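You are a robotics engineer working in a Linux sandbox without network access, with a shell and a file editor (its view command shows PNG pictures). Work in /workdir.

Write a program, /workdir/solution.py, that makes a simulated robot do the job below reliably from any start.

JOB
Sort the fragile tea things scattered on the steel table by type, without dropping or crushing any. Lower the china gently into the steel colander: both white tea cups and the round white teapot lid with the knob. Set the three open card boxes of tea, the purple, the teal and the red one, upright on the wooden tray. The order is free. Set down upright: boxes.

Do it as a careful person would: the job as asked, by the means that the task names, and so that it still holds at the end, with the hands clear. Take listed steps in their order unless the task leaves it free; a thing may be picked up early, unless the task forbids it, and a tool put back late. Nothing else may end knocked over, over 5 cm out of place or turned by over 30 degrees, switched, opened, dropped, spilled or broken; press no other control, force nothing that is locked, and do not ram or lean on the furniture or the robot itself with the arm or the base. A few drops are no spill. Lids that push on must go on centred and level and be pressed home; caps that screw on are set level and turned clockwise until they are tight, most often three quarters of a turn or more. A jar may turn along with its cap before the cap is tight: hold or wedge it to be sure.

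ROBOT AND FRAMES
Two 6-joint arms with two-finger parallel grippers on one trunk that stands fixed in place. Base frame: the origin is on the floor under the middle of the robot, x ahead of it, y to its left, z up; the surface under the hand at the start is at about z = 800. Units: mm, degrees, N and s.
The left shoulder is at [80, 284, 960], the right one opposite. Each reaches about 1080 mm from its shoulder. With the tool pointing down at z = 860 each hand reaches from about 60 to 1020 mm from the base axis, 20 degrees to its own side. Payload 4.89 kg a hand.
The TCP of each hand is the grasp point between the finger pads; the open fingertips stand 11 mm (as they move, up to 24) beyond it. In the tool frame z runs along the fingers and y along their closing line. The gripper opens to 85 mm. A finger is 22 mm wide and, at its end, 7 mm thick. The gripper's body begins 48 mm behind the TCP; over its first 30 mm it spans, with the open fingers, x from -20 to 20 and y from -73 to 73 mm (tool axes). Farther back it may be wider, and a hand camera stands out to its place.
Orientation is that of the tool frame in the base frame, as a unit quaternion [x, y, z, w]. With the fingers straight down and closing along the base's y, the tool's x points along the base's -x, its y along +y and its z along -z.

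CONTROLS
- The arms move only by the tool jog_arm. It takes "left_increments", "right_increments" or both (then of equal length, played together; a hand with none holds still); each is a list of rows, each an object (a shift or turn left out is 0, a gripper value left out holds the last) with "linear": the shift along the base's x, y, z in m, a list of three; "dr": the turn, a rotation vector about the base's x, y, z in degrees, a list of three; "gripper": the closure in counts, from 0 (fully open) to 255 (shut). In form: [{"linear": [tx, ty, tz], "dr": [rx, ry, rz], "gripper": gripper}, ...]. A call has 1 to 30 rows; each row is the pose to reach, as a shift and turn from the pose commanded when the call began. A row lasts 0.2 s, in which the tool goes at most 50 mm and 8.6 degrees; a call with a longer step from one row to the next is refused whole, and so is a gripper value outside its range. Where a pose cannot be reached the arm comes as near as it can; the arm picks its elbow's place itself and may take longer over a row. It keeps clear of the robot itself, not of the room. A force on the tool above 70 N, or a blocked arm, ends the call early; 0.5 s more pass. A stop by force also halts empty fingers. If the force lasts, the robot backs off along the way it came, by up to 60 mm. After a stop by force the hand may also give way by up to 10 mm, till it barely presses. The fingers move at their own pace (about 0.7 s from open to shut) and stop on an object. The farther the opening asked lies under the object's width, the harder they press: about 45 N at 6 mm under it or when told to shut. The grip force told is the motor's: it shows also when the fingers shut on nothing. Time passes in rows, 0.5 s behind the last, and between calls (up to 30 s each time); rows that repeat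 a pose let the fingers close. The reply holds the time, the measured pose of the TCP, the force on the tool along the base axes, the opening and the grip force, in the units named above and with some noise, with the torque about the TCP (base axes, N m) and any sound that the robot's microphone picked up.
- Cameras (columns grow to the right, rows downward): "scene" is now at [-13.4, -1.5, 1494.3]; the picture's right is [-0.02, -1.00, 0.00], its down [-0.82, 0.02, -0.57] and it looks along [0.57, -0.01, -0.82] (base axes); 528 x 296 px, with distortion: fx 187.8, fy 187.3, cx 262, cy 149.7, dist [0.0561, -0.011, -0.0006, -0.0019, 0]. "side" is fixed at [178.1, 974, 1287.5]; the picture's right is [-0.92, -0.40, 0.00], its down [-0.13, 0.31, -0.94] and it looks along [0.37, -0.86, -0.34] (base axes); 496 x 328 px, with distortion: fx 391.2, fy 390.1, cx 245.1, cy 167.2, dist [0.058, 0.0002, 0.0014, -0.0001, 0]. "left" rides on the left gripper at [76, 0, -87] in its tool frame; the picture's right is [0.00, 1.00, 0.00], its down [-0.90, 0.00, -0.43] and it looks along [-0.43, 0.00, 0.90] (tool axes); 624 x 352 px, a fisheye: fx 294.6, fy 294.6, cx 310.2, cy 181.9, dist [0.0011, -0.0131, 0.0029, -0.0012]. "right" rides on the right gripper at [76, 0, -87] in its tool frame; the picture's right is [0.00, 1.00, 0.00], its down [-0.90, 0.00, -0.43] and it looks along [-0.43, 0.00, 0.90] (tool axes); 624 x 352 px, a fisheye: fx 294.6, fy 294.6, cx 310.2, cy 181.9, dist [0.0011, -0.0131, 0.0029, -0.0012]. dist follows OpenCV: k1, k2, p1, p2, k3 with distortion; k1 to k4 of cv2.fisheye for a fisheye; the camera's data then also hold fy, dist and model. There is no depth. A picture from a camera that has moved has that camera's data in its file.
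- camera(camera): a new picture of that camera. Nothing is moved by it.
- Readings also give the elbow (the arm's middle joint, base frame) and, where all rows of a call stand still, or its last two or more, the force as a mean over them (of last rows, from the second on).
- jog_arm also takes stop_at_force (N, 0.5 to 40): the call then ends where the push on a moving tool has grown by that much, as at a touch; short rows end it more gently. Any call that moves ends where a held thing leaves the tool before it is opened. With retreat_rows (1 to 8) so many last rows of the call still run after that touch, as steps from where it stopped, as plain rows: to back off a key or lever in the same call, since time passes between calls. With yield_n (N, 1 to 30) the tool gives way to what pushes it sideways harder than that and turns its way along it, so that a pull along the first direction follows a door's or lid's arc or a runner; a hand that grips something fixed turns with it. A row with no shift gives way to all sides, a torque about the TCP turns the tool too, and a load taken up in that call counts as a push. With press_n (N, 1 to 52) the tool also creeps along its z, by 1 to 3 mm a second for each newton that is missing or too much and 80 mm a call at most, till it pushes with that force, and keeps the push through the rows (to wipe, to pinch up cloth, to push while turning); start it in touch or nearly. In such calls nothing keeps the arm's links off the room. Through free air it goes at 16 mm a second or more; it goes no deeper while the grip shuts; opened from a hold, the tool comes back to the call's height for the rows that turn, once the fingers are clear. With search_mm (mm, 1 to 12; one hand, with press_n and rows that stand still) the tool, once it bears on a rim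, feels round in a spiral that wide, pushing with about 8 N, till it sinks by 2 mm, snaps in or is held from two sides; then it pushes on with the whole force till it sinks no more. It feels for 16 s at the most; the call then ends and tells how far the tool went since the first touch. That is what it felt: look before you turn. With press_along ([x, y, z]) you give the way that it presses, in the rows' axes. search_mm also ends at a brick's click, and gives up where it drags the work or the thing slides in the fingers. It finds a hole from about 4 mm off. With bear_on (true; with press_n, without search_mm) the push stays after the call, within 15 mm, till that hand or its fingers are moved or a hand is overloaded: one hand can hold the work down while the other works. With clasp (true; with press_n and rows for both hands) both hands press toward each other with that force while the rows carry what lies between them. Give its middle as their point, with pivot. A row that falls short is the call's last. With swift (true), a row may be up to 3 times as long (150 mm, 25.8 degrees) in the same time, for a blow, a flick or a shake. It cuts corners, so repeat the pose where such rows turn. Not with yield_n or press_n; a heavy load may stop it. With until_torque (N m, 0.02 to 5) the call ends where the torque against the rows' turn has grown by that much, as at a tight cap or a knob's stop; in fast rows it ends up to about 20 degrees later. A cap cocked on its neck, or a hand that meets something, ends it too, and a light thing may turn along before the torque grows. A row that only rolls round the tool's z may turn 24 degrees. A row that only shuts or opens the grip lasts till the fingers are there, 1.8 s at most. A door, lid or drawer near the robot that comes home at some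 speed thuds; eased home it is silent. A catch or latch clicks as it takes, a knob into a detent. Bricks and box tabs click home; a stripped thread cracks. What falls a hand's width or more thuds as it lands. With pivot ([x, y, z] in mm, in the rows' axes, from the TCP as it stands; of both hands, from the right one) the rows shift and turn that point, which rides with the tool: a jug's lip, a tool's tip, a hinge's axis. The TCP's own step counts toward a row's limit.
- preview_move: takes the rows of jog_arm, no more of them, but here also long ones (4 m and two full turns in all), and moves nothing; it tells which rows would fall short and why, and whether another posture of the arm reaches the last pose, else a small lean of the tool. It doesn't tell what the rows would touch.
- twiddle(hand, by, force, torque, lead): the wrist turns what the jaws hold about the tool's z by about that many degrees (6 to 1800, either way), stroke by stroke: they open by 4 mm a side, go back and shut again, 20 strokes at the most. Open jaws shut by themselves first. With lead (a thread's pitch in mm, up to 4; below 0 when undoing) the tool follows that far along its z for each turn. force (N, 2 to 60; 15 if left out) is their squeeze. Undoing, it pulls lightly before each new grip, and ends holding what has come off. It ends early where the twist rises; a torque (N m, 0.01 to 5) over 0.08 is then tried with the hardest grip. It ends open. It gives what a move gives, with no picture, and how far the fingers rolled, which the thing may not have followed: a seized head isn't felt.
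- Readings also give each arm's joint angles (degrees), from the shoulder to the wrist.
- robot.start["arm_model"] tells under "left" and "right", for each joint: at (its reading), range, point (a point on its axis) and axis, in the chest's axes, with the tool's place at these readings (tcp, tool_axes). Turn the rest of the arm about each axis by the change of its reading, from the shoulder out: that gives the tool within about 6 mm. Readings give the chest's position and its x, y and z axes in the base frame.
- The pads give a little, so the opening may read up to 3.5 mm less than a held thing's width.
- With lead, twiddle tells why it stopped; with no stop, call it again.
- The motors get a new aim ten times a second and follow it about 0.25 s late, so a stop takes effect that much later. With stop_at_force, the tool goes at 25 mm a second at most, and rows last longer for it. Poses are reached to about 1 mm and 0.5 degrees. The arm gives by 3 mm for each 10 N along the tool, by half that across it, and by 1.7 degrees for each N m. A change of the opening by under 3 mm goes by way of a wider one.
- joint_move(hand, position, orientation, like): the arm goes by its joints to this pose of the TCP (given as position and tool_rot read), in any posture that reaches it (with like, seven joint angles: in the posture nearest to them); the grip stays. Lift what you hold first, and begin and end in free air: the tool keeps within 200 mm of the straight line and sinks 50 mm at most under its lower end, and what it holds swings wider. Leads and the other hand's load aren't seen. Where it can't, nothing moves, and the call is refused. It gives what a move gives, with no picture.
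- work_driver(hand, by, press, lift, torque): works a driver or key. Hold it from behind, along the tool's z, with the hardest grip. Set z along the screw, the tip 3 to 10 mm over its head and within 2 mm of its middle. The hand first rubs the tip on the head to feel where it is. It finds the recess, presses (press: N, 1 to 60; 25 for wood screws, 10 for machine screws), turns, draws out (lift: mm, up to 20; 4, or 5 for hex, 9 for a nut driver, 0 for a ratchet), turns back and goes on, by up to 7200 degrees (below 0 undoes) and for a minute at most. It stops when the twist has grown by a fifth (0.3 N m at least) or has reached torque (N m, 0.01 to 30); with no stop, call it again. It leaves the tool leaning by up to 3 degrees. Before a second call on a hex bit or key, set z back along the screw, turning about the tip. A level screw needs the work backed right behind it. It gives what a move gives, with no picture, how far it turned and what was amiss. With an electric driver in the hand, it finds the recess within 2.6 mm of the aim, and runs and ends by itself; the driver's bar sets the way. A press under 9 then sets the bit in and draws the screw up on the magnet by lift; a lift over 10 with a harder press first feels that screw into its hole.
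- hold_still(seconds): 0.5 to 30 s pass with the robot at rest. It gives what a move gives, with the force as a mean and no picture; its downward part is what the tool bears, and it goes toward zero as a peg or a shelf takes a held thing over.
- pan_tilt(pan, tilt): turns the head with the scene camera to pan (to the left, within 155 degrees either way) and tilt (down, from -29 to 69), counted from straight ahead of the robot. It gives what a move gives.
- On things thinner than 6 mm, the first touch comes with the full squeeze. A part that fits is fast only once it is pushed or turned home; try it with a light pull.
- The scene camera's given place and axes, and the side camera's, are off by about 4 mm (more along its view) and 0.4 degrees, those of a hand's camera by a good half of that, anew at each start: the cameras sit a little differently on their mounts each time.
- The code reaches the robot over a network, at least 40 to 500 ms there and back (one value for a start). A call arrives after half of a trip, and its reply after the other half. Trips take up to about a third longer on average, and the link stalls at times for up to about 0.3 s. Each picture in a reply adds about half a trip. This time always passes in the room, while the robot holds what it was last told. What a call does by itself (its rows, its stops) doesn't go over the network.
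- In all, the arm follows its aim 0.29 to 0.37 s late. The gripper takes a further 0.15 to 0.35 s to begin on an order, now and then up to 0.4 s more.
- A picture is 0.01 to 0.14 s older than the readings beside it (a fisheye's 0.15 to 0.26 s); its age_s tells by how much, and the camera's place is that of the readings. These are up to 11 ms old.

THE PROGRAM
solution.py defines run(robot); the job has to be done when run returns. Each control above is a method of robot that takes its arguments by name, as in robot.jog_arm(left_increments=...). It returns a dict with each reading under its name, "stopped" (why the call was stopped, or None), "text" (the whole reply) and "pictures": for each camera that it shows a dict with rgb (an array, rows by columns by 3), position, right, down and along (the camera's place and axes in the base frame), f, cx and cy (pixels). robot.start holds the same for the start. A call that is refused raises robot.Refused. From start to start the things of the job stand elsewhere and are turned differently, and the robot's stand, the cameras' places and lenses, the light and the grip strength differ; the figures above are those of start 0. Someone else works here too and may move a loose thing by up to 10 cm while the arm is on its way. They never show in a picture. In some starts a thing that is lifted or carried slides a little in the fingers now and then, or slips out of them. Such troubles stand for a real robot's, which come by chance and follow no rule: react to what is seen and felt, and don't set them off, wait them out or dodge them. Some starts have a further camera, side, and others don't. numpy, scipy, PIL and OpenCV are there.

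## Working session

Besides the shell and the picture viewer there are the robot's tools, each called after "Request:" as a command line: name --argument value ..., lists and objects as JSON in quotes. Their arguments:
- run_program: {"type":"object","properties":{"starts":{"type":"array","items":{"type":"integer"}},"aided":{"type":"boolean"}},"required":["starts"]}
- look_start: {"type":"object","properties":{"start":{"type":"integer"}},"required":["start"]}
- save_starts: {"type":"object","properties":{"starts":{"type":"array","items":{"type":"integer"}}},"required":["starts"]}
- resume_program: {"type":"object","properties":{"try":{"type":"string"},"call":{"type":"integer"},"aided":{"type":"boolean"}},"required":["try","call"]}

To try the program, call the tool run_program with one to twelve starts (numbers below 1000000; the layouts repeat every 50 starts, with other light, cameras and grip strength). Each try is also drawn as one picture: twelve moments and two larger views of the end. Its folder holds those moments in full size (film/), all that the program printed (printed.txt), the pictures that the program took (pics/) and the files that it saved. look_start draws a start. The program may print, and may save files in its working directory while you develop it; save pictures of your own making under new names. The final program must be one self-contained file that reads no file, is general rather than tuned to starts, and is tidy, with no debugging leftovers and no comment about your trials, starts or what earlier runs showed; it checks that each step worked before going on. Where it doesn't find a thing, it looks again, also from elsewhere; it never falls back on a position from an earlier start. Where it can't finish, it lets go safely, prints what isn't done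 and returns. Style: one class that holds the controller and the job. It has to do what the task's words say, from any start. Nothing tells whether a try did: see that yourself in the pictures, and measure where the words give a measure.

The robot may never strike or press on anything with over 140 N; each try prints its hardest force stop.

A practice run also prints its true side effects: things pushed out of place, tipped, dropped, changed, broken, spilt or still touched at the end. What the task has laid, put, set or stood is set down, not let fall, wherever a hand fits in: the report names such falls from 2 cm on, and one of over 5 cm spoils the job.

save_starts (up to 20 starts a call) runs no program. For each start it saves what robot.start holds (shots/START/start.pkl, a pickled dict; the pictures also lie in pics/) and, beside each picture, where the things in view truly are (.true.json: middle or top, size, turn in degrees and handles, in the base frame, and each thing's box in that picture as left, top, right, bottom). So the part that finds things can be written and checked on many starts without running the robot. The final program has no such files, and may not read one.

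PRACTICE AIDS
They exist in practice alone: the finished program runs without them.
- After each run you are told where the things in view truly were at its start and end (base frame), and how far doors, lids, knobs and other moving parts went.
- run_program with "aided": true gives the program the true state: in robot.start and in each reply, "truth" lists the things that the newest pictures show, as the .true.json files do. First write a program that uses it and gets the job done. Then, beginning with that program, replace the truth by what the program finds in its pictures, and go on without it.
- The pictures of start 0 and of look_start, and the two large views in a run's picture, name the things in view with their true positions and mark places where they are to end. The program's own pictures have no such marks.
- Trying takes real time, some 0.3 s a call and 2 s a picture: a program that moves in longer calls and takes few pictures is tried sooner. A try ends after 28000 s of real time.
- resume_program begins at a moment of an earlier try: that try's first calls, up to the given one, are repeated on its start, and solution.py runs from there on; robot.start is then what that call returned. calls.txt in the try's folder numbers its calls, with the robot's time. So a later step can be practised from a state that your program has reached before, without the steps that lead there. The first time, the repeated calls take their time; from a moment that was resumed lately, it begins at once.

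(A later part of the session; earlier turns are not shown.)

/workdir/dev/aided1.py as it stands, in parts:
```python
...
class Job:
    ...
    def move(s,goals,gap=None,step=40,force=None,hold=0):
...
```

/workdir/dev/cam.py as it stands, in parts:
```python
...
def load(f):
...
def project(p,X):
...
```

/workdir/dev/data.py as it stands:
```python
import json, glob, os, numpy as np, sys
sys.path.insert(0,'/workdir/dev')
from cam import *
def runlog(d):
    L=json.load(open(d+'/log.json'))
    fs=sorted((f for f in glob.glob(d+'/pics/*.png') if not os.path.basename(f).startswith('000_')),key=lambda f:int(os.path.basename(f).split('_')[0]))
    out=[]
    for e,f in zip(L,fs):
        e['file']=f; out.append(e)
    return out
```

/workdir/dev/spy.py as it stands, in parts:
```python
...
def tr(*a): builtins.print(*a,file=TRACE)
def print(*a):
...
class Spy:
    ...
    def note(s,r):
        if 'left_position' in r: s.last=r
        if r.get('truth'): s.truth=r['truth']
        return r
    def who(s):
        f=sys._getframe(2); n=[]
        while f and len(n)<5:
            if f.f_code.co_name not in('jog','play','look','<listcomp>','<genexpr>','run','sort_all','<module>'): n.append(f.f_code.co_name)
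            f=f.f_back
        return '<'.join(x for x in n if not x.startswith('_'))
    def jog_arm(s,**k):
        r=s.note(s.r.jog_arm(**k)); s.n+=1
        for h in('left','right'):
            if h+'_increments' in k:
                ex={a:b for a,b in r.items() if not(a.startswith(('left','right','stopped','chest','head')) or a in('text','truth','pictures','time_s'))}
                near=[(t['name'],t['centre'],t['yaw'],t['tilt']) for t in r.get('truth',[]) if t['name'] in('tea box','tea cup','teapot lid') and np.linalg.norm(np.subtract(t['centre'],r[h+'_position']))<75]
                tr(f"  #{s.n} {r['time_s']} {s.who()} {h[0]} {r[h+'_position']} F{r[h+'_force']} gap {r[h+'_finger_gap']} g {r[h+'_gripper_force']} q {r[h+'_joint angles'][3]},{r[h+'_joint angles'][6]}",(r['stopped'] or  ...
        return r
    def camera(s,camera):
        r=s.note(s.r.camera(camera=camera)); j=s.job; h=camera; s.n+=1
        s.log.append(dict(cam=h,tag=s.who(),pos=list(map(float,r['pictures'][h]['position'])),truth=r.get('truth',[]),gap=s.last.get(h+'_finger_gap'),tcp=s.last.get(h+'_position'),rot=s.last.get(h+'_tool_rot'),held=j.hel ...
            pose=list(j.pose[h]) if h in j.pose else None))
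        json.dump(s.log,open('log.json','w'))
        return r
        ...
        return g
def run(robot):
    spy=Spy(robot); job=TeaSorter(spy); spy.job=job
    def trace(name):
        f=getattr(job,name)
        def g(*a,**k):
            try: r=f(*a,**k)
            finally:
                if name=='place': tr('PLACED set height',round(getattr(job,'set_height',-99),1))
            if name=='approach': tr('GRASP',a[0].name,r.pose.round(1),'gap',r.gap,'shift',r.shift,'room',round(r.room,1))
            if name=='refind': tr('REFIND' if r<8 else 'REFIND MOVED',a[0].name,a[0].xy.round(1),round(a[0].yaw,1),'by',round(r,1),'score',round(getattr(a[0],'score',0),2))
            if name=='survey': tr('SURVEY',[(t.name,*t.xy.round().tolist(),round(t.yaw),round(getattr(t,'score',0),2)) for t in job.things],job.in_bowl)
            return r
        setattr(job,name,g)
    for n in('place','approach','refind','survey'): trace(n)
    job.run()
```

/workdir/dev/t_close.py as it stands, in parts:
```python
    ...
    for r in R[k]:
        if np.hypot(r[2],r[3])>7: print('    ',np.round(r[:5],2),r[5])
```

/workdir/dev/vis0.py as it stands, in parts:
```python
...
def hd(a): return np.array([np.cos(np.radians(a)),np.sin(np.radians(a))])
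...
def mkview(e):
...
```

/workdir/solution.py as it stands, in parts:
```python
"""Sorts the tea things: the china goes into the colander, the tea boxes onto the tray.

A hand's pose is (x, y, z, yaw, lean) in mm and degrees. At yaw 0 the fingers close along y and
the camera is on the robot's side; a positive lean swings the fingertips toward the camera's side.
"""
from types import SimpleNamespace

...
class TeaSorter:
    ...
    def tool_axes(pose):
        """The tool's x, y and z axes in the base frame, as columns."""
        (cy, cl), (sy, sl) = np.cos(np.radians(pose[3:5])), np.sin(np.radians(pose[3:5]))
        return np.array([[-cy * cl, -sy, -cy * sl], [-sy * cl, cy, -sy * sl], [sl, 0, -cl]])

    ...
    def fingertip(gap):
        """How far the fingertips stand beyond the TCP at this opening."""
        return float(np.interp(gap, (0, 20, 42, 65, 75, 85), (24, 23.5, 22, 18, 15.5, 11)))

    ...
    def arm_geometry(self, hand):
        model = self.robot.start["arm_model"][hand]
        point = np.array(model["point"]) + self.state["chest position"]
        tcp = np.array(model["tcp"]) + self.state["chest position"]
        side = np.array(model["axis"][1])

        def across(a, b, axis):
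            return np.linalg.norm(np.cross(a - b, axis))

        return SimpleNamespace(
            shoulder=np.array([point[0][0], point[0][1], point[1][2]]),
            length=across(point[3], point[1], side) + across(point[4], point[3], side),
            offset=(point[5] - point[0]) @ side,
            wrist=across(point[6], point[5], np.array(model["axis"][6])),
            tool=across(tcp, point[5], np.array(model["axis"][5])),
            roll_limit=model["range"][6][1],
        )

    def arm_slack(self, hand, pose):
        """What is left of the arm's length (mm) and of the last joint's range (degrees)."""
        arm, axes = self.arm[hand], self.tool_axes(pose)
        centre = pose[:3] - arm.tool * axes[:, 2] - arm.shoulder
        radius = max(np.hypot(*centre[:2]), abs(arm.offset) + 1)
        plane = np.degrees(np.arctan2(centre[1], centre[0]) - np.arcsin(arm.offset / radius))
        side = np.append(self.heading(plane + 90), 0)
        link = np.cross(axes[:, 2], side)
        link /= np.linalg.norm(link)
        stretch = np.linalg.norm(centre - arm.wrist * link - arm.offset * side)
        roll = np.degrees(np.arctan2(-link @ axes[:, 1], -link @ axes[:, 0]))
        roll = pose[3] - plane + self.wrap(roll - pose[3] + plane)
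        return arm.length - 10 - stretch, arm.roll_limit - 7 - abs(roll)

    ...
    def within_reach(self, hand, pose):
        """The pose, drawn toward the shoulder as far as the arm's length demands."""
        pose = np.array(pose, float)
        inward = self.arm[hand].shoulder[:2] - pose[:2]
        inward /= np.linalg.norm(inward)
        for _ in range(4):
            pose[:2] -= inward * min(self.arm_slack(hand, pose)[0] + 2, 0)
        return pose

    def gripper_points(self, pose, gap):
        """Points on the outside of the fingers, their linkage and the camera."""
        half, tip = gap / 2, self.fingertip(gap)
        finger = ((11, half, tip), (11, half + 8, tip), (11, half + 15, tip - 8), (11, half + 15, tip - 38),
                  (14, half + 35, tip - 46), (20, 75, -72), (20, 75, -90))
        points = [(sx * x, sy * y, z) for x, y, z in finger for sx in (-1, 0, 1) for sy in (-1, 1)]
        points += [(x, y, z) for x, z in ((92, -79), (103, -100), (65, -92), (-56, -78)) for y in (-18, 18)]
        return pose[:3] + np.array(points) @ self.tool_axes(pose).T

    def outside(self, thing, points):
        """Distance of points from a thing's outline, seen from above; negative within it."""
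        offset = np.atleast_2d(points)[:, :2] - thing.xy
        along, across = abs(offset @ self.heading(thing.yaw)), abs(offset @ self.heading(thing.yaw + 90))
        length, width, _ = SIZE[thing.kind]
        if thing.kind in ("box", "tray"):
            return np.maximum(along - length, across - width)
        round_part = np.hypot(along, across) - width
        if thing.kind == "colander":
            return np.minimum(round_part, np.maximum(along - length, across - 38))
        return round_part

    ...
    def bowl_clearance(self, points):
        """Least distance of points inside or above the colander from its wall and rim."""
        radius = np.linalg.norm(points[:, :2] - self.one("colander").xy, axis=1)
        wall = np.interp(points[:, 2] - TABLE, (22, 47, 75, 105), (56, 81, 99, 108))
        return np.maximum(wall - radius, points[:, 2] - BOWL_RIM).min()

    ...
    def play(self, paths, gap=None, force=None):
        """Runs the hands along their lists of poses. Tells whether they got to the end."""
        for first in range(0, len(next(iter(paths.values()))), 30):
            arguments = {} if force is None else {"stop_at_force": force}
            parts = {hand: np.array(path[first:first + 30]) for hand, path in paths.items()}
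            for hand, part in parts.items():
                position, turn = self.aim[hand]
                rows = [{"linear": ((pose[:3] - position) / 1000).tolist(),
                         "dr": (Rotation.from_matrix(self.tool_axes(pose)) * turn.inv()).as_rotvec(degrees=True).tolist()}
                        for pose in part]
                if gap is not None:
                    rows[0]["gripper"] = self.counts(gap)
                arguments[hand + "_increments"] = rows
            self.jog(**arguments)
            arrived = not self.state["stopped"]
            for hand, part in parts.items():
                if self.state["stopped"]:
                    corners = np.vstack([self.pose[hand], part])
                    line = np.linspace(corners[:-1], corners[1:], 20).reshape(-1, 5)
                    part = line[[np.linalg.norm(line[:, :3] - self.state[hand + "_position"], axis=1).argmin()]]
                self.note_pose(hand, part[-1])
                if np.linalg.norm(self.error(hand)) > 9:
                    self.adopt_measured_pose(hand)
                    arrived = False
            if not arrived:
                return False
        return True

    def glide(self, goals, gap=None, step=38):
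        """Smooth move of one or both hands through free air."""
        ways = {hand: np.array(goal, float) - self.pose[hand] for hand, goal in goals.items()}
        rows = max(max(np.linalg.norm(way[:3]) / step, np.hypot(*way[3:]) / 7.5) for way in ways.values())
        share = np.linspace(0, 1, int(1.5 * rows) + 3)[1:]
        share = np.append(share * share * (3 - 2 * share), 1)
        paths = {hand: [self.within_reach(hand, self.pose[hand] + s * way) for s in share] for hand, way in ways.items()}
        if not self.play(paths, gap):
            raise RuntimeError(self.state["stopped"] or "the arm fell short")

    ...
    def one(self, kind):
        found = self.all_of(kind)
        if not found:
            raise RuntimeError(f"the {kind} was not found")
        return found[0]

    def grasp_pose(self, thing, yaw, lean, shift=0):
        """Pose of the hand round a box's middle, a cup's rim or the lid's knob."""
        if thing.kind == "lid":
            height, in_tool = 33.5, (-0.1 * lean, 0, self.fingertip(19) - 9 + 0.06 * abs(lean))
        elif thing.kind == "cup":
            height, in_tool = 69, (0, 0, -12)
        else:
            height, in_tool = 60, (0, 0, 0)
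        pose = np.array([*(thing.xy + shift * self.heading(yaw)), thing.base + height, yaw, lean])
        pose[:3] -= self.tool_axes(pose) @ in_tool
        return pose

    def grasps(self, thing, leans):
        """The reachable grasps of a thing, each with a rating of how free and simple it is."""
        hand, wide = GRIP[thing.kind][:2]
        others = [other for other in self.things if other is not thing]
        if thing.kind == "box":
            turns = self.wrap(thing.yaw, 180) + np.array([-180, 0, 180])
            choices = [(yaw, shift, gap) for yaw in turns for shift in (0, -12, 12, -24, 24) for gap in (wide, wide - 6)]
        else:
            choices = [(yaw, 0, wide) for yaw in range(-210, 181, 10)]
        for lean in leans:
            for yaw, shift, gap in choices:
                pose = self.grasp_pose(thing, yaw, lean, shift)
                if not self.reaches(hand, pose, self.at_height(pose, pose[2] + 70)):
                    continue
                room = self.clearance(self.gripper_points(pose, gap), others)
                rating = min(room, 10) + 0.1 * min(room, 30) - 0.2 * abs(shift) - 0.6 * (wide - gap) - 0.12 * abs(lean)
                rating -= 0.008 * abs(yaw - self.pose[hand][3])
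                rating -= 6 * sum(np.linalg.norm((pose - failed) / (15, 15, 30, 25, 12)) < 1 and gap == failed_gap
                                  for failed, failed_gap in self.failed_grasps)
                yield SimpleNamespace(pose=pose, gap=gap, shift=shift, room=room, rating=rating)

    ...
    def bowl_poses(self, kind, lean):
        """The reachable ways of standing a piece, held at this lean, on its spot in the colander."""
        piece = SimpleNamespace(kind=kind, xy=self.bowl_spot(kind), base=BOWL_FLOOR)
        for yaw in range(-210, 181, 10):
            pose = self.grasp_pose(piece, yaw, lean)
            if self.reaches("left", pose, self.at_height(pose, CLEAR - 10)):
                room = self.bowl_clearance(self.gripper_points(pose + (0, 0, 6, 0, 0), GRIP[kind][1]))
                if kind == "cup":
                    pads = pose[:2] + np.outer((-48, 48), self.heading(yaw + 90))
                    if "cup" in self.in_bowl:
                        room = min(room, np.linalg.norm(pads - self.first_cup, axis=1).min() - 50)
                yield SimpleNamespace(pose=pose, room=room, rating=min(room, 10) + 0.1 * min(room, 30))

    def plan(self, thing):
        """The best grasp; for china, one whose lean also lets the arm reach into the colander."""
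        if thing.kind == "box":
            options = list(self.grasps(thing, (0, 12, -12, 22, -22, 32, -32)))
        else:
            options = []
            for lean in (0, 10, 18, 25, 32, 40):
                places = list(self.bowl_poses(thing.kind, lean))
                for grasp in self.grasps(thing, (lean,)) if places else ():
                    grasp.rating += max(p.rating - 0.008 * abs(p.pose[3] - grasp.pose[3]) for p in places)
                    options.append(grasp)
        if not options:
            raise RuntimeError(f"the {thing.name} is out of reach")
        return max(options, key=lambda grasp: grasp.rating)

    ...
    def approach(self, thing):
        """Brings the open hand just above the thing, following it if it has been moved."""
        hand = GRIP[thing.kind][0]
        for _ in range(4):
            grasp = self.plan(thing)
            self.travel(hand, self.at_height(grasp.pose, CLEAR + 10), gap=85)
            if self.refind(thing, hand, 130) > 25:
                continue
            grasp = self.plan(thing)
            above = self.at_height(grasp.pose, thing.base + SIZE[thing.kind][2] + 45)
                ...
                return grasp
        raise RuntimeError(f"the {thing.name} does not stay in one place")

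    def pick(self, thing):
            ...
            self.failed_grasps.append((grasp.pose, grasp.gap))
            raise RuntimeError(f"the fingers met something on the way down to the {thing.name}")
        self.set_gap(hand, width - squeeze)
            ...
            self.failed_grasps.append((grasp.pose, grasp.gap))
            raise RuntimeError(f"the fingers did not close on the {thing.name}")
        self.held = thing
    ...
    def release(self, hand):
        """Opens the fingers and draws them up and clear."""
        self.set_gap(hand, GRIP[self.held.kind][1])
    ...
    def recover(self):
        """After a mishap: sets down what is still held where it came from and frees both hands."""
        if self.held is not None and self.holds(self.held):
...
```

```bash
cd /workdir/dev; sed -i "s/^OUT=.*/OUT={'box':(76,65,26.5),'cup':(68,37.5,37.5),'lid':(5,43.5,43.5),'colander':(123,119,119),'tray':(48,230,152)}/" vis0.py
sed -i 's/^    R\[k\].append/XX/; s/        if np.hypot(r\[2\],r\[3\])>7: /        if np.hypot(r[2],r[3])>7 and "tray" not in k: /' t_close.py
(python3 t_survey.py cup,lid,colander k=1 eps=.7 | cut -c1-200 > /tmp/a.txt; python3 t_close.py k=1 eps=.7 >> /tmp/a.txt) & python3 t_survey.py box,tray k=1 eps=.7 >/tmp/b.txt; wait; cat /tmp/a.txt /tmp/b.txt
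```

```text
_start1 | cup 0.48(e2) 0.36(e1) 0.19X512,50 0.17X830,564 | lid 0.56(e1) 0.18X926,596 0.16X518,42 | colander 0.38(e2,0) 0.15X348,-183 0.14X564,-591 4.6
start10 | cup 0.51(e1) 0.45(e4) 0.22X566,72 0.19X774,-206 | lid 0.58(e4) 0.26X670,538 0.16X428,-524 | colander 0.36(e7,-1) 0.18X300,-186 0.17X300,54 4.7
start16 | cup 0.49(e4) 0.49(e4) 0.17X458,56 0.17X830,-206 | lid 0.58(e4) 0.24X580,230 0.20X724,304 | colander 0.41(e4,0) 0.17X300,-189 0.16X312,-273 4.3
start17 | cup 0.50(e1) 0.39(e4) 0.17X546,202 0.16X706,-2 | lid 0.60(e1) 0.23X740,132 0.18X870,460 | colander 0.37(e2,-1) 0.15X327,-417 0.15X345,-522 4.3
start18 | cup 0.49(e1) 0.47(e2) 0.21X842,554 0.20X564,96 | lid 0.49(e2) 0.18X606,186 0.17X490,166 | colander 0.40(e2,3) 0.17X300,-186 0.16X300,54 4.4
_start2 | cup 0.47(e4) 0.47(e3) 0.20X772,-246 0.19X450,-6 | lid 0.58(e4) 0.21X608,236 0.18X758,336 | colander 0.41(e3,-3) 0.18X300,-186 0.16X312,-270 4.3
_start3 | cup 0.54(e2) 0.49(e1) 0.22X538,56 0.20X402,178 | lid 0.59(e1) 0.28X530,200 0.22X396,174 | colander 0.42(e4,1) 0.14X999,477 0.12X486,-276 4.1
_start4 | cup 0.52(e1) 0.48(e1) 0.25X508,-16 0.18X778,-218 | lid 0.57(e3) 0.24X700,426 0.17X388,56 | colander 0.41(e1,0) 0.14X996,471 0.12X984,519 4.5
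_start5 | cup 0.47(e2) 0.44(e3) 0.18X782,-178 0.18X504,180 | lid 0.55(e1) 0.21X630,232 0.19X862,436 | colander 0.39(e1,2) 0.17X300,-186 0.15X300,54 4.5
box high             n 28 score min 0.38 med 0.44 second max 0.34 minmargin 0.09 along -0.3±3.3 max 7.0 across -0.8±2.0 max 4.0 yaw max 2
     [ 0.45  0.3  -6.89 -1.59  0.  ] /workdir/runs/008_start2/pics/080_right.png
box low              n 28 score min 0.35 med 0.44 second max 0.38 minmargin 0.07 along 0.9±2.8 max 6.1 across -0.5±1.7 max 4.3 yaw max 2
box placed           n 27 score min 0.41 med 0.45 second max 0.37 minmargin 0.08 along 0.7±2.9 max 6.0 across -0.6±1.8 max 3.3 yaw max 2
colander held cup    n 18 score min 0.25 med 0.33 second max 0.21 minmargin 0.05 along -0.7±2.1 max 4.2 across -0.6±1.6 max 3.3 yaw max 18
colander held lid    n  9 score min 0.28 med 0.34 second max 0.21 minmargin 0.12 along -1.4±2.1 max 4.5 across -0.4±1.3 max 3.0 yaw max 18
cup high             n 18 score min 0.42 med 0.48 second max 0.16 minmargin 0.28 along -0.9±1.1 max 2.6 across -0.8±1.1 max 2.9 yaw max 0
cup low              n 18 score min 0.35 med 0.44 second max 0.16 minmargin 0.20 along -0.5±1.2 max 2.6 across -0.6±1.0 max 2.2 yaw max 0
cup placed           n 18 score min 0.20 med 0.37 second max 0.19 minmargin 0.06 along 0.1±1.8 max 4.6 across -0.4±1.8 max 3.2 yaw max 0
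lid high             n  9 score min 0.55 med 0.57 second max 0.15 minmargin 0.42 along -0.4±1.6 max 3.0 across -0.5±1.1 max 2.0 yaw max 0
lid low              n  9 score min 0.48 med 0.51 second max 0.17 minmargin 0.34 along 0.0±1.3 max 2.7 across -0.5±0.9 max 2.0 yaw max 0
lid placed           n  9 score min 0.49 med 0.52 second max 0.21 minmargin 0.30 along -0.4±1.5 max 3.0 across -0.5±1.3 max 2.0 yaw max 0
tray held box        n 27 score min 0.16 med 0.21 second max 0.24 minmargin 0.00 along 38.8±13.3 max 75.0 across -2.9±8.3 max 21.0 yaw max 8
_start1 | box 0.40(e2,1) 0.38(e7,0) 0.38(e1,2) 0.22X514,420 0.21X514,366 | tray 0.50(e6,0) 0.32X924,-304 0.31X624,-228 8.5
start10 | box 0.42(e2,-1) 0.42(e4,1) 0.39(e3,-1) 0.22X430,28 0.22X472,368 | tray 0.50(e5,-1) 0.33X836,-408 0.33X540,-312 7.8
start16 | box 0.42(e5,1) 0.41(e3,0) 0.39(e3,-2) 0.21X470,370 0.20X470,310 | tray 0.50(e8,0) 0.31X556,-280 0.30X876,-316 8.2
start17 | box 0.41(e1,1) 0.40(e2,1) 0.39(e3,-1) 0.22X478,188 0.22X834,708 | tray 0.49(e4,1) 0.33X576,-380 0.31X300,268 7.9
start18 | box 0.42(e3,2) 0.39(e3,2) 0.34(e0,-1) 0.20X476,322 0.20X340,-424 | tray 0.50(e4,0) 0.32X872,-320 0.31X572,-272 8.1
_start2 | box 0.43(e2,0) 0.41(e1,0) 0.38(e4,2) 0.23X472,326 0.21X472,380 | tray 0.49(e4,0) 0.31X572,-276 0.31X872,-332 7.8
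_start3 | box 0.44(e3,2) 0.44(e4,-2) 0.43(e2,-1) 0.25X324,-332 0.24X314,-232 | tray 0.51(e6,1) 0.35X500,-328 0.29X508,-424 8.4
_start4 | box 0.44(e2,1) 0.35(e4,-1) 0.34(e5,-2) 0.21X302,676 0.21X336,-330 | tray 0.49(e4,0) 0.33X508,-276 0.31X824,-404 8.1
_start5 | box 0.41(e1,0) 0.39(e4,2) 0.39(e1,0) 0.24X472,126 0.21X340,534 | tray 0.50(e7,0) 0.31X876,-316 0.30X572,-276 8.2
```

```bash
cd /workdir/dev; cat > t_col.py <<'E'
from vis0 import *
HUES={'purple':285,'teal':182,'red':358}
def shares(V,xy,yaw,base):
    px=[]
    for turn,out,half in((0,70,22),(90,33,55),(180,70,22),(270,33,55)):
        n=hd(yaw+turn); t=hd(yaw+turn+90)
        pts=np.array([[*(xy+out*n+s*t),base+z] for s in np.arange(-half,half+1,11) for z in(40,50,60)])
        for p in V:
            d=p['position']-pts.mean(0)
            if d[:2]@n>0.15*np.linalg.norm(d):
                uv=project(p,pts).astype(np.float32)[None]
                ok=cv2.remap(p['mask'],uv,None,cv2.INTER_NEAREST)[0]>0
                px.append(cv2.remap(p['img'],uv,None,cv2.INTER_LINEAR)[0][ok])
    h,s,v=cv2.cvtColor(np.vstack(px)[None],cv2.COLOR_RGB2HSV)[0].T
    sat=(s>0.3)&(v>20)
    sh={k:np.mean(sat&(abs((h-u+180)%360-180)<(14 if k=='red' else 30))) for k,u in HUES.items()}
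    k=max(sh,key=sh.get); m=sat&(abs((h-HUES[k]+180)%360-180)<30)
    return ' '.join(f'{x:.2f}' for x in sh.values())+(f' h{np.median((h[m]+90)%360-90):.0f} s{np.median(s[m]):.2f}' if m.any() else '')
for d in sorted(glob.glob('/workdir/runs/00[78]_start*')):
  for L in(runlog(d)[:8],runlog(d)[-8:]):
    V=[mkview(e) for e in L]
    T={(t['name'],tuple(t['centre'])):t for e in L for t in e['truth']}.values()
    print(d[-7:],' | '.join(shares(V,np.array(t['centre'][:2]),t['yaw'],t['foot_top_z'][0]) for t in T if t['name']=='tea box'),'| spoon',shares(V,np.array([t['centre'][:2] for t in T if 'spoon' in t['name']]).mean(0),0,800))
E
python3 t_col.py
```

```text
_start1 0.75 0.00 0.00 h262 s0.50 | 0.00 0.78 0.00 h188 s0.65 | 0.00 0.00 0.76 h-1 s0.64 | spoon 0.00 0.00 0.00
_start1 0.67 0.00 0.02 h-81 s0.48 | 0.00 0.63 0.00 h182 s0.50 | 0.00 0.00 0.88 h5 s0.76 | spoon 0.00 0.00 0.00
start10 0.34 0.00 0.00 h266 s0.43 | 0.00 0.57 0.00 h186 s0.53 | 0.00 0.00 0.65 h1 s0.46 | spoon 0.00 0.00 0.00
start10 0.76 0.00 0.01 h-79 s0.49 | 0.00 0.71 0.00 h178 s0.54 | 0.00 0.00 0.82 h6 s0.74 | spoon 0.00 0.00 0.00
start16 0.54 0.00 0.00 h266 s0.46 | 0.00 0.41 0.00 h184 s0.63 | 0.00 0.00 0.83 h2 s0.71 | spoon 0.00 0.00 0.00
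start16 0.48 0.00 0.06 h-72 s0.47 | 0.00 0.46 0.00 h176 s0.52 | 0.00 0.00 0.73 h7 s0.76 | spoon 0.00 0.00 0.00
start17 0.74 0.00 0.00 h262 s0.51 | 0.00 0.77 0.00 h186 s0.62 | 0.00 0.00 0.77 h-1 s0.59 | spoon 0.00 0.00 0.00
start17 0.81 0.00 0.00 h-81 s0.54 | 0.00 0.78 0.00 h181 s0.59 | 0.00 0.00 0.97 h6 s0.79 | spoon 0.00 0.00 0.00
start18 0.20 0.00 0.00 h260 s0.49 | 0.00 0.75 0.00 h186 s0.64 | 0.00 0.00 0.75 h1 s0.61 | spoon 0.00 0.00 0.00
start18 0.78 0.00 0.00 h-73 s0.50 | 0.00 0.63 0.00 h181 s0.55 | 0.00 0.00 0.91 h6 s0.78 | spoon 0.00 0.00 0.00
_start2 0.79 0.00 0.00 h259 s0.49 | 0.00 0.84 0.00 h182 s0.57 | 0.00 0.00 0.85 h1 s0.68 | spoon 0.00 0.00 0.00
_start2 0.73 0.00 0.00 h-84 s0.51 | 0.00 0.76 0.00 h177 s0.53 | 0.00 0.00 0.92 h6 s0.80 | spoon 0.00 0.00 0.00
_start3 0.44 0.00 0.00 h266 s0.46 | 0.00 0.69 0.00 h182 s0.54 | 0.00 0.00 0.67 h2 s0.67 | spoon 0.00 0.00 0.00
_start3 0.79 0.00 0.01 h-82 s0.51 | 0.00 0.56 0.00 h177 s0.57 | 0.00 0.00 0.86 h6 s0.81 | spoon 0.00 0.00 0.00
_start4 0.55 0.00 0.00 h266 s0.45 | 0.00 0.71 0.00 h180 s0.53 | 0.00 0.00 0.44 h2 s0.61 | spoon 0.00 0.00 0.00
_start4 0.87 0.00 0.00 h-80 s0.51 | 0.00 0.84 0.00 h177 s0.61 | 0.00 0.00 0.97 h6 s0.83 | spoon 0.00 0.00 0.00
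_start5 0.79 0.00 0.00 h258 s0.49 | 0.00 0.56 0.00 h185 s0.48 | 0.00 0.00 0.43 h-2 s0.73 | spoon 0.00 0.00 0.00
_start5 0.68 0.00 0.01 h-85 s0.55 | 0.00 0.63 0.00 h184 s0.62 | 0.00 0.00 0.78 h5 s0.79 | spoon 0.00 0.00 0.00
```

```bash
cd /workdir; cat > dev/main.py <<'E'
"""Sorts the tea things: the china goes into the colander, the tea boxes onto the tray.

Things are found by matching their outlines in the hand cameras' pictures, and set down by touch.
A hand's pose is (x, y, z, yaw, lean) in mm and degrees. At yaw 0 the fingers close along y and
the camera is on the robot's side; a positive lean swings the fingertips toward the camera's side.
"""
from types import SimpleNamespace

import cv2
import numpy as np
from scipy.spatial.transform import Rotation

TABLE = 800.0
TRAY_FLOOR = TABLE + 9
BOWL_FLOOR = TABLE + 22
BOWL_RIM = TABLE + 125
CLEAR = TABLE + 200  # a hand at this height passes over everything in the work area
WORK_AREA = np.array([(300, -620), (1090, 720)])

# Half length, half width and height of each kind of thing.
SIZE = {
    "box": (70, 33, 78),
    "cup": (37.5, 37.5, 69),
    "lid": (43, 43, 40),
    "tray": (230, 155, 62),
    "colander": (150, 118, 125),
}
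# The outline that is sought: half length, half width, height, mm per pixel and step of turn.
OUTLINE = {
    "box": (65, 26.5, 76, 2, 4),
    "cup": (37.5, 37.5, 68, 2, 180),
    "lid": (43.5, 43.5, 5, 2, 180),
    "tray": (230, 152, 48, 4, 2),
    "colander": (119, 119, 123, 3, 6),
}
FAIR_MATCH, GOOD_MATCH = 0.22, 0.35
BOX_HUES = {"purple box": (270, 32), "teal box": (182, 30), "red box": (0, 15)}
WANTED = {"purple box": 1, "teal box": 1, "red box": 1, "lid": 1, "cup": 2}

# Hand, opening on approach, width where it is gripped and how far under that width to close.
GRIP = {
    "box": ("right", 84, 65.3, 3.7),
    "cup": ("left", 85, 74.2, 4.0),
    "lid": ("left", 42, 19.2, 4.0),
}
# Where each kind belongs, the floor there, and how far above that floor it may come to rest.
HOME = {
    "box": ("tray", TRAY_FLOOR, 15),
    "cup": ("colander", BOWL_FLOOR + 10, 15),
    "lid": ("colander", BOWL_FLOOR, 12),
}
PARK = {"left": (470, 540, 1130, 0, 0), "right": (470, -480, 1130, 0, 0)}
# Pairs of poses (left, right) from which the hand cameras cover the table.
SURVEY = (
    ((500, 440, 1180, 0, 12), (480, 0, 1180, 0, 12)),
    ((780, 520, 1150, 0, 0), (760, -170, 1150, 0, 0)),
    ((760, 200, 1150, 0, 0), (700, -340, 1180, 0, 0)),
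    ((520, 190, 1180, 0, 12), (520, -330, 1200, 0, 12)),
)
SURVEY_SHIFTS = ((0, 0, 0), (-50, 70, 20), (30, -60, -30))
ROUNDS = 16


class TeaSorter:
    def __init__(self, robot):
        self.robot = robot
        self.state = robot.start
        self.arm = {hand: self.arm_geometry(hand) for hand in PARK}
        self.pose = {hand: np.zeros(5) for hand in PARK}
        self.aim = {}
        for hand in PARK:
            self.adopt_measured_pose(hand)
        self.things = []
        self.held = None
        self.grasp = None
        self.failed_grasps = []
        self.blocked_spots = []
        self.troubled_spots = []

    # ------------------------------------------------------------------ geometry

    @staticmethod
    def wrap(angle, period=360):
        return (angle + period / 2) % period - period / 2

    @staticmethod
    def heading(angle):
        return np.array([np.cos(np.radians(angle)), np.sin(np.radians(angle))])

    @staticmethod
    def tool_axes(pose):
        """The tool's x, y and z axes in the base frame, as columns."""
        (cy, cl), (sy, sl) = np.cos(np.radians(pose[3:5])), np.sin(np.radians(pose[3:5]))
        return np.array([[-cy * cl, -sy, -cy * sl], [-sy * cl, cy, -sy * sl], [sl, 0, -cl]])

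    @staticmethod
    def fingertip(gap):
        """How far the fingertips stand beyond the TCP at this opening."""
        return float(np.interp(gap, (0, 20, 42, 65, 75, 85), (24, 23.5, 22, 18, 15.5, 11)))

    @staticmethod
    def at_height(pose, z):
        return np.array([pose[0], pose[1], z, pose[3], pose[4]])

    def points_of(self, thing, local):
        """Points given along, across and above a thing's foot, in the base frame."""
        axes = np.array([(*self.heading(thing.yaw), 0), (*self.heading(thing.yaw + 90), 0), (0, 0, 1)])
        return np.array(local) @ axes + (*thing.xy, thing.base)

    def silhouette(self, thing):
        """Points whose hull encloses a box, a cup or the lid."""
        if thing.kind == "box":
            return self.points_of(thing, [(a * length, b * width, z) for a in np.linspace(-1, 1, 5) for b in (-1, 1)
                                          for length, width, z in ((73, 34, 0), (73, 34, 60), (68, 29, 78))])
        rings = ((31, 0), (40, 70)) if thing.kind == "cup" else ((46, 0), (46, 10))
        return self.points_of(thing, [(*(r * self.heading(a)), z) for a in range(0, 360, 20) for r, z in rings])

    def arm_geometry(self, hand):
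        model = self.robot.start["arm_model"][hand]
        point = np.array(model["point"]) + self.state["chest position"]
        tcp = np.array(model["tcp"]) + self.state["chest position"]
        axis = np.array(model["axis"])

        def across(a, b, direction):
            return np.linalg.norm(np.cross(a - b, direction))

        return SimpleNamespace(
            shoulder=np.array([point[0][0], point[0][1], point[1][2]]),
            length=across(point[3], point[1], axis[1]) + across(point[4], point[3], axis[1]),
            offset=(point[5] - point[0]) @ axis[1],
            wrist=across(point[6], point[5], axis[6]),
            tool=across(tcp, point[5], axis[5]),
            roll_limit=model["range"][6][1],
        )

    def arm_slack(self, hand, pose):
        """What is left of the arm's length (mm) and of the last joint's range (degrees)."""
        arm, axes = self.arm[hand], self.tool_axes(pose)
        centre = pose[:3] - arm.tool * axes[:, 2] - arm.shoulder
        radius = max(np.hypot(*centre[:2]), abs(arm.offset) + 1)
        plane = np.degrees(np.arctan2(centre[1], centre[0]) - np.arcsin(arm.offset / radius))
        side = np.append(self.heading(plane + 90), 0)
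        link = np.cross(axes[:, 2], side)
        link /= np.linalg.norm(link)
        stretch = np.linalg.norm(centre - arm.wrist * link - arm.offset * side)
        roll = np.degrees(np.arctan2(-link @ axes[:, 1], -link @ axes[:, 0]))
        roll = pose[3] - plane + self.wrap(roll - pose[3] + plane)
        return arm.length - 10 - stretch, arm.roll_limit - 7 - abs(roll)

    def reaches(self, hand, *poses):
        return all(min(self.arm_slack(hand, pose)) >= 0 for pose in poses)

    def within_reach(self, hand, pose):
        """The pose, drawn toward the shoulder as far as the arm's length demands."""
        pose = np.array(pose, float)
        inward = self.arm[hand].shoulder[:2] - pose[:2]
        inward /= np.linalg.norm(inward)
        for _ in range(4):
            pose[:2] -= inward * min(self.arm_slack(hand, pose)[0] + 2, 0)
        return pose

    def gripper_points(self, pose, gap):
        """Points on the outside of the fingers, their linkage and the camera."""
        half, tip = gap / 2, self.fingertip(gap)
        finger = ((11, half, tip), (11, half + 8, tip), (11, half + 15, tip - 8), (11, half + 15, tip - 38),
                  (14, half + 35, tip - 46), (20, 75, -72), (20, 75, -90))
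        points = [(sx * x, sy * y, z) for x, y, z in finger for sx in (-1, 0, 1) for sy in (-1, 1)]
        points += [(x, y, z) for x, z in ((92, -79), (103, -100), (65, -92), (-56, -78)) for y in (-18, 18)]
        return pose[:3] + np.array(points) @ self.tool_axes(pose).T

    def outside(self, thing, points):
        """Distance of points from a thing's outline, seen from above; negative within it."""
        offset = np.atleast_2d(points)[:, :2] - thing.xy
        along, across = abs(offset @ self.heading(thing.yaw)), abs(offset @ self.heading(thing.yaw + 90))
        length, width, _ = SIZE[thing.kind]
        if thing.kind in ("box", "tray"):
            return np.maximum(along - length, across - width)
        round_part = np.hypot(along, across) - width
        if thing.kind == "colander":
            return np.minimum(round_part, np.maximum(along - length, across - 38))
        return round_part

    def clearance(self, points, things):
        gaps = [np.maximum(self.outside(t, points), points[:, 2] - t.base - SIZE[t.kind][2]).min() for t in things]
        return min(gaps, default=np.inf)

    def bowl_clearance(self, points):
        """Least distance of points inside or above the colander from its wall and rim."""
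        radius = np.linalg.norm(points[:, :2] - self.one("colander").xy, axis=1)
        wall = np.interp(points[:, 2] - TABLE, (22, 47, 75, 105), (56, 81, 99, 108))
        return np.maximum(wall - radius, points[:, 2] - BOWL_RIM).min()

    # ------------------------------------------------------------------ motion

    def adopt_measured_pose(self, hand):
        position = np.array(self.state[hand + "_position"], float)
        turn = Rotation.from_quat(self.state[hand + "_tool_rot"])
        axes, old_yaw = turn.as_matrix(), self.pose[hand][3]
        yaw = old_yaw + self.wrap(np.degrees(np.arctan2(-axes[0, 1], axes[1, 1])) - old_yaw)
        self.pose[hand] = np.array([*position, yaw, np.degrees(np.arctan2(axes[2, 0], -axes[2, 2]))])
        self.aim[hand] = position, turn

    @staticmethod
    def counts(gap):
        return int(np.clip(round(3 * (85.2 - gap)), 0, 255))

    def rows_for(self, hand, path, gap):
        position, turn = self.aim[hand]
        rows = [{"linear": ((pose[:3] - position) / 1000).tolist(),
                 "dr": (Rotation.from_matrix(self.tool_axes(pose)) * turn.inv()).as_rotvec(degrees=True).tolist()}
                for pose in path]
        if gap is not None:
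            rows[0]["gripper"] = self.counts(gap)
        return rows

    def note_progress(self, hand, path):
        """Records how far along its path a hand has come. Tells whether it is at the end."""
        measured, pose = np.array(self.state[hand + "_position"]), path[-1]
        if self.state["stopped"]:
            corners = np.vstack([self.pose[hand], path])
            line = np.linspace(corners[:-1], corners[1:], 20).reshape(-1, 5)
            pose = line[np.linalg.norm(line[:, :3] - measured, axis=1).argmin()]
        self.pose[hand] = pose.copy()
        self.aim[hand] = pose[:3].copy(), Rotation.from_matrix(self.tool_axes(pose))
        if np.linalg.norm(measured - pose[:3]) > 9:
            self.adopt_measured_pose(hand)
            return False
        return not self.state["stopped"]

    def play(self, paths, gap=None, **options):
        """Runs the hands along their lists of poses. Tells whether they got to the end."""
        for first in range(0, len(next(iter(paths.values()))), 30):
            parts = {hand: np.array(path[first:first + 30]) for hand, path in paths.items()}
            rows = {hand + "_increments": self.rows_for(hand, part, gap) for hand, part in parts.items()}
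            self.state = self.robot.jog_arm(**rows, **options)
            if not all([self.note_progress(hand, part) for hand, part in parts.items()]):
                return False
        return True

    def glide(self, goals, gap=None, step=38):
        """Smooth move of one or both hands through free air."""
        ways = {hand: np.array(goal, float) - self.pose[hand] for hand, goal in goals.items()}
        rows = max(max(np.linalg.norm(way[:3]) / step, np.hypot(*way[3:]) / 7.5) for way in ways.values())
        share = np.linspace(0, 1, int(1.5 * rows) + 3)[1:]
        share = np.append(share * share * (3 - 2 * share), 1)
        paths = {hand: [self.within_reach(hand, self.pose[hand] + s * way) for s in share]
                 for hand, way in ways.items()}
        if not self.play(paths, gap):
            raise RuntimeError(self.state["stopped"] or "the arm fell short")

    def descend(self, hand, goal, force, gap=None, slow_for=0):
        """Moves over the goal and straight down to it, ending at a touch. True if nothing was touched."""
        over = self.at_height(goal, self.pose[hand][2])
        way = over - self.pose[hand]
        sideways = np.linspace(self.pose[hand], over, int(max(np.hypot(*way[:2]) / 8, np.hypot(*way[3:]) / 3)) + 2)
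        slow_from = min(goal[2] + slow_for, over[2])
        heights = [*np.arange(over[2], slow_from, -8), *np.arange(slow_from, goal[2], -2), goal[2]]
        path = [self.within_reach(hand, pose) for pose in (*sideways[1:], *(self.at_height(goal, z) for z in heights))]
        # Counting the rows from the measured position takes the arm's small error out of this move.
        self.aim[hand] = np.array(self.state[hand + "_position"], float), self.aim[hand][1]
        return self.play({hand: path}, gap, stop_at_force=force)

    def set_gap(self, hand, gap):
        self.state = self.robot.jog_arm(**{hand + "_increments": [{"gripper": self.counts(gap)}]})

    def rise(self, hand, z=CLEAR, step=38):
        if self.pose[hand][2] < z - 3:
            self.glide({hand: self.at_height(self.pose[hand], z)}, step=step)

    def travel(self, hand, goal, gap=None):
        self.rise(hand)
        self.glide({hand: goal}, gap)

    def park(self, hand):
        if np.linalg.norm(self.pose[hand][:3] - PARK[hand][:3]) > 30:
            self.travel(hand, PARK[hand])

    # ------------------------------------------------------------------ vision

    @staticmethod
    def project(view, points):
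        """The pixels of a fisheye picture at which points of the base frame appear."""
        local = (points - view.position) @ view.axes
        radius = np.hypot(local[..., 0], local[..., 1]) + 1e-9
        angle = np.arctan2(radius, local[..., 2])
        scale = angle * np.polyval([*view.dist[::-1], 1], angle ** 2) / radius
        return (view.centre + view.focal * local[..., :2] * scale[..., None]).astype(np.float32)

    def look(self, hand):
        """A picture from a hand's camera, with a mask of what the fingers and their load leave in sight."""
        picture = self.robot.camera(camera=hand)["pictures"][hand]
        view = SimpleNamespace(
            rgb=np.asarray(picture["rgb"], np.float32),
            position=np.array(picture["position"]),
            axes=np.column_stack([picture["right"], picture["down"], picture["along"]]),
            focal=np.array([picture["f"], picture["fy"]]),
            centre=np.array([picture["cx"], picture["cy"]]),
            dist=list(picture["dist"]),
        )
        view.mask = np.zeros(view.rgb.shape[:2], np.uint8)
        cv2.circle(view.mask, (round(picture["cx"]), round(picture["cy"])), round(1.04 * picture["f"]), 1, -1)
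        gap = self.state[hand + "_finger_gap"]
        half, tip = gap / 2, self.fingertip(gap)
        links = ((12, (half - 1, half + 16), (tip + 1, tip - 50)), (20, (half - 8, half + 36), (tip - 44, tip - 90)))
        blocks = [[(x, side * y, z) for x in (-width, width) for y in np.linspace(*ys, 3) for z in np.linspace(*zs, 3)]
                  for width, ys, zs in links for side in (-1, 1)]
        if self.held is not None:
            blocks.append((self.silhouette(self.held) - self.grasp.pose[:3]) @ self.tool_axes(self.grasp.pose))
        for block in blocks:
            pixels = self.project(view, self.pose[hand][:3] + np.array(block) @ self.tool_axes(self.pose[hand]).T)
            cv2.fillConvexPoly(view.mask, cv2.convexHull(pixels.round().astype(np.int32)), 0)
        return view

    def edge_field(self, views, xs, ys, z):
        """Directions of the edges on a level plane (as doubled angles), summed over the views, and their weight.

        Edges that truly lie at this height fall together in all views; the others and the glare do not.
        """
        plane = np.dstack([*np.meshgrid(xs, ys), np.full((len(ys), len(xs)), z)])
        field, total = np.zeros((len(ys), len(xs), 2), np.float32), np.zeros((len(ys), len(xs)), np.float32)
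        for view in views:
            pixels, rays = self.project(view, plane), plane - view.position
            image = cv2.remap(view.rgb, pixels, None, cv2.INTER_LINEAR, borderMode=cv2.BORDER_REPLICATE)
            seen = cv2.erode(cv2.remap(view.mask, pixels, None, cv2.INTER_NEAREST), np.ones((5, 5)))
            weight = seen * (rays[..., 2] ** 2 / (rays ** 2).sum(-1)) ** 2
            detail = cv2.GaussianBlur(image, (0, 0), 0.7) - cv2.GaussianBlur(image, (0, 0), 3)
            gx, gy = cv2.Sobel(detail, -1, 1, 0) / 8, cv2.Sobel(detail, -1, 0, 1) / 8
            tensor = np.dstack([part.mean(-1) for part in (gx * gx - gy * gy, 2 * gx * gy, gx * gx + gy * gy)])
            tensor = cv2.GaussianBlur(tensor, (0, 0), 1)
            energy = tensor[..., 2] + cv2.GaussianBlur(tensor[..., 2], (0, 0), 3) + 0.5
            field += tensor[..., :2] * (weight / energy)[..., None]
            total += weight
        return field, total

    @staticmethod
    def outline(kind):
        """Points on a kind's outline, a millimetre apart: x, y and the direction of the normal."""
        def line(start, end):
            way = np.subtract(end, start)
            points = np.linspace(start, end, int(np.hypot(*way)))
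            return np.column_stack([points, np.full(len(points), np.arctan2(way[0], -way[1]))])

        length, width = OUTLINE[kind][:2]
        if kind in ("box", "tray"):
            sides = [line((4 - length, s * width), (length - 4, s * width)) for s in (-1, 1)]
            ends = [line((s * length, 4 - width), (s * length, width - 4)) for s in (-1, 1)]
            return np.vstack(sides + ends * (2 if kind == "box" else 1))
        angles = np.arange(0, 2 * np.pi, 1 / length)
        parts = [np.column_stack([length * np.cos(angles), length * np.sin(angles), angles])]
        if kind == "colander":
            parts += [line((s * 147, -22), (s * 147, 22)) for s in (-1, 1)]
            parts += [line((s * 120, t * 31), (s * 142, t * 29)) for s in (-1, 1) for t in (-1, 1)]
        return np.vstack(parts)

    def template(self, outline, yaw, scale, margin):
        """The turned outline as a picture of edge directions, and one of their weights."""
        turned = outline[:, :2] @ np.array([self.heading(yaw), self.heading(yaw + 90)]) / scale + margin
        angle = 2 * (outline[:, 2] + np.radians(yaw))
        values = np.column_stack([np.cos(angle), np.sin(angle), np.ones(len(angle))]) / len(angle)
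        kernel = np.zeros((2 * margin + 1, 2 * margin + 1, 3), np.float32)
        for corner in ((0, 0), (0, 1), (1, 0), (1, 1)):
            cell = turned.astype(int) + corner
            np.add.at(kernel, (cell[:, 1], cell[:, 0]), values * (1 - abs(turned - cell)).prod(1, keepdims=True))
        return kernel[..., :2].copy(), kernel[..., 2].copy()

    def match(self, views, kind, base, area, count=1, yaw=None):
        """The best matches of a kind's outline within an area; a finer search if its turn is roughly known."""
        height, scale, step = OUTLINE[kind][2:]
        yaws = np.arange(0, 180, step)
        if yaw is not None:
            scale, yaws = scale / 2, yaw + step / 2 * np.arange(-(60 // step), 60 // step + 1)
        outline = self.outline(kind)
        margin = int(np.hypot(*outline[:, :2].T).max() / scale) + 3
        xs, ys = (np.arange(low - margin * scale, high + margin * scale, scale) for low, high in np.transpose(area))
        field, total = self.edge_field(views, xs, ys, base + height)
        scores = np.array([cv2.matchTemplate(field, directions, cv2.TM_CCORR)
                           / (cv2.matchTemplate(total, weights, cv2.TM_CCORR) + 0.15)
                           for directions, weights in (self.template(outline, a, scale, margin) for a in yaws)])
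        best, found = scores.max(0), []
        for _ in range(count):
            _, score, _, (column, row) = cv2.minMaxLoc(best)
            found.append(SimpleNamespace(kind=kind, name=kind, base=base, score=score,
                                         xy=np.array([xs[column + margin], ys[row + margin]], float),
                                         yaw=float(yaws[scores[:, row, column].argmax()])))
            cv2.circle(best, (column, row), int(50 / scale), -1, -1)
        return found

    def box_name(self, views, box):
        """Which of the tea boxes this is, by the colour of its walls; None if it is none of them."""
        samples = [np.zeros((1, 3), np.float32)]
        for turn, distance, half in ((0, 70, 22), (90, 33, 55), (180, 70, 22), (270, 33, 55)):
            wall = SimpleNamespace(xy=box.xy, base=box.base, yaw=box.yaw + turn)
            points = self.points_of(wall, [(distance, s, z) for s in range(-half, half + 1, 11) for z in (40, 50, 60)])
            for view in views:
                ray = view.position - points.mean(0)
                if ray[:2] @ self.heading(wall.yaw) > 0.15 * np.linalg.norm(ray):
                    pixels = self.project(view, points[None])
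                    seen = cv2.remap(view.mask, pixels, None, cv2.INTER_NEAREST) > 0
                    samples.append(cv2.remap(view.rgb, pixels, None, cv2.INTER_LINEAR)[seen])
        hue, saturation, value = cv2.cvtColor(np.vstack(samples)[None], cv2.COLOR_RGB2HSV)[0].T
        share, name = max((np.mean((saturation > 0.25) & (value > 20) & (abs(self.wrap(hue - middle)) < spread)), name)
                          for name, (middle, spread) in BOX_HUES.items())
        return name if share > 0.08 else None

    def candidates(self, views, kind):
        """Possible things of a kind, on the table and in the container where they belong."""
        home, floor, _ = HOME[kind]
        container = self.one(home)
        near = container.xy + np.outer((-1, 1), (220, 220) if home == "tray" else (70, 70))
        found = [thing for thing in self.match(views, kind, TABLE, WORK_AREA, 7)
                 if self.outside(container, thing.xy)[0] > -10 and self.outside(self.one("colander"), thing.xy)[0] > -10]
        found += [thing for thing in self.match(views, kind, floor, near, 4)
                  if self.outside(container, thing.xy)[0] < -30]
        if kind == "box":
            for box in found:
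                box.name = self.box_name(views, box)
        return [thing for thing in found if thing.name and thing.score > FAIR_MATCH]

    def overlap(self, one, other):
        """Whether two matches are too close together to be two things."""
        if one.base > TABLE and one.kind != other.kind:
            return False
        return min(self.outside(a, b.xy)[0] - SIZE[b.kind][1] for a, b in ((one, other), (other, one))) < -20

    def survey(self, shift):
        """Looks the whole table over with both hands and notes where everything is."""
        for hand in PARK:
            self.rise(hand)
        views = []
        for poses in SURVEY:
            self.glide({hand: np.add(pose, (*shift, 0, 0)) for hand, pose in zip(PARK, poses)}, gap=85)
            views += [self.look(hand) for hand in PARK]
        for kind in ("tray", "colander"):
            container, = self.match(views, kind, TABLE, WORK_AREA)
            if container.score < FAIR_MATCH:
                raise RuntimeError(f"the {kind} was not found")
            if self.all_of(kind):
                self.relocate(self.one(kind), container)
            else:
                self.things.append(container)
        # Pieces in the colander hide one another, so those known to be there count as seen.
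        found = self.contents("colander") + [thing for kind in GRIP for thing in self.candidates(views, kind)]
        containers, kept = [self.one("tray"), self.one("colander")], []
        for thing in sorted(found, key=lambda candidate: -candidate.score):
            missing = sum(other.name == thing.name for other in kept) < WANTED[thing.name]
            if missing and not any(self.overlap(thing, other) for other in kept):
                kept.append(thing)
        self.things = containers + kept

    def relocate(self, thing, match):
        """Takes over a thing's new position; what stands in it goes along."""
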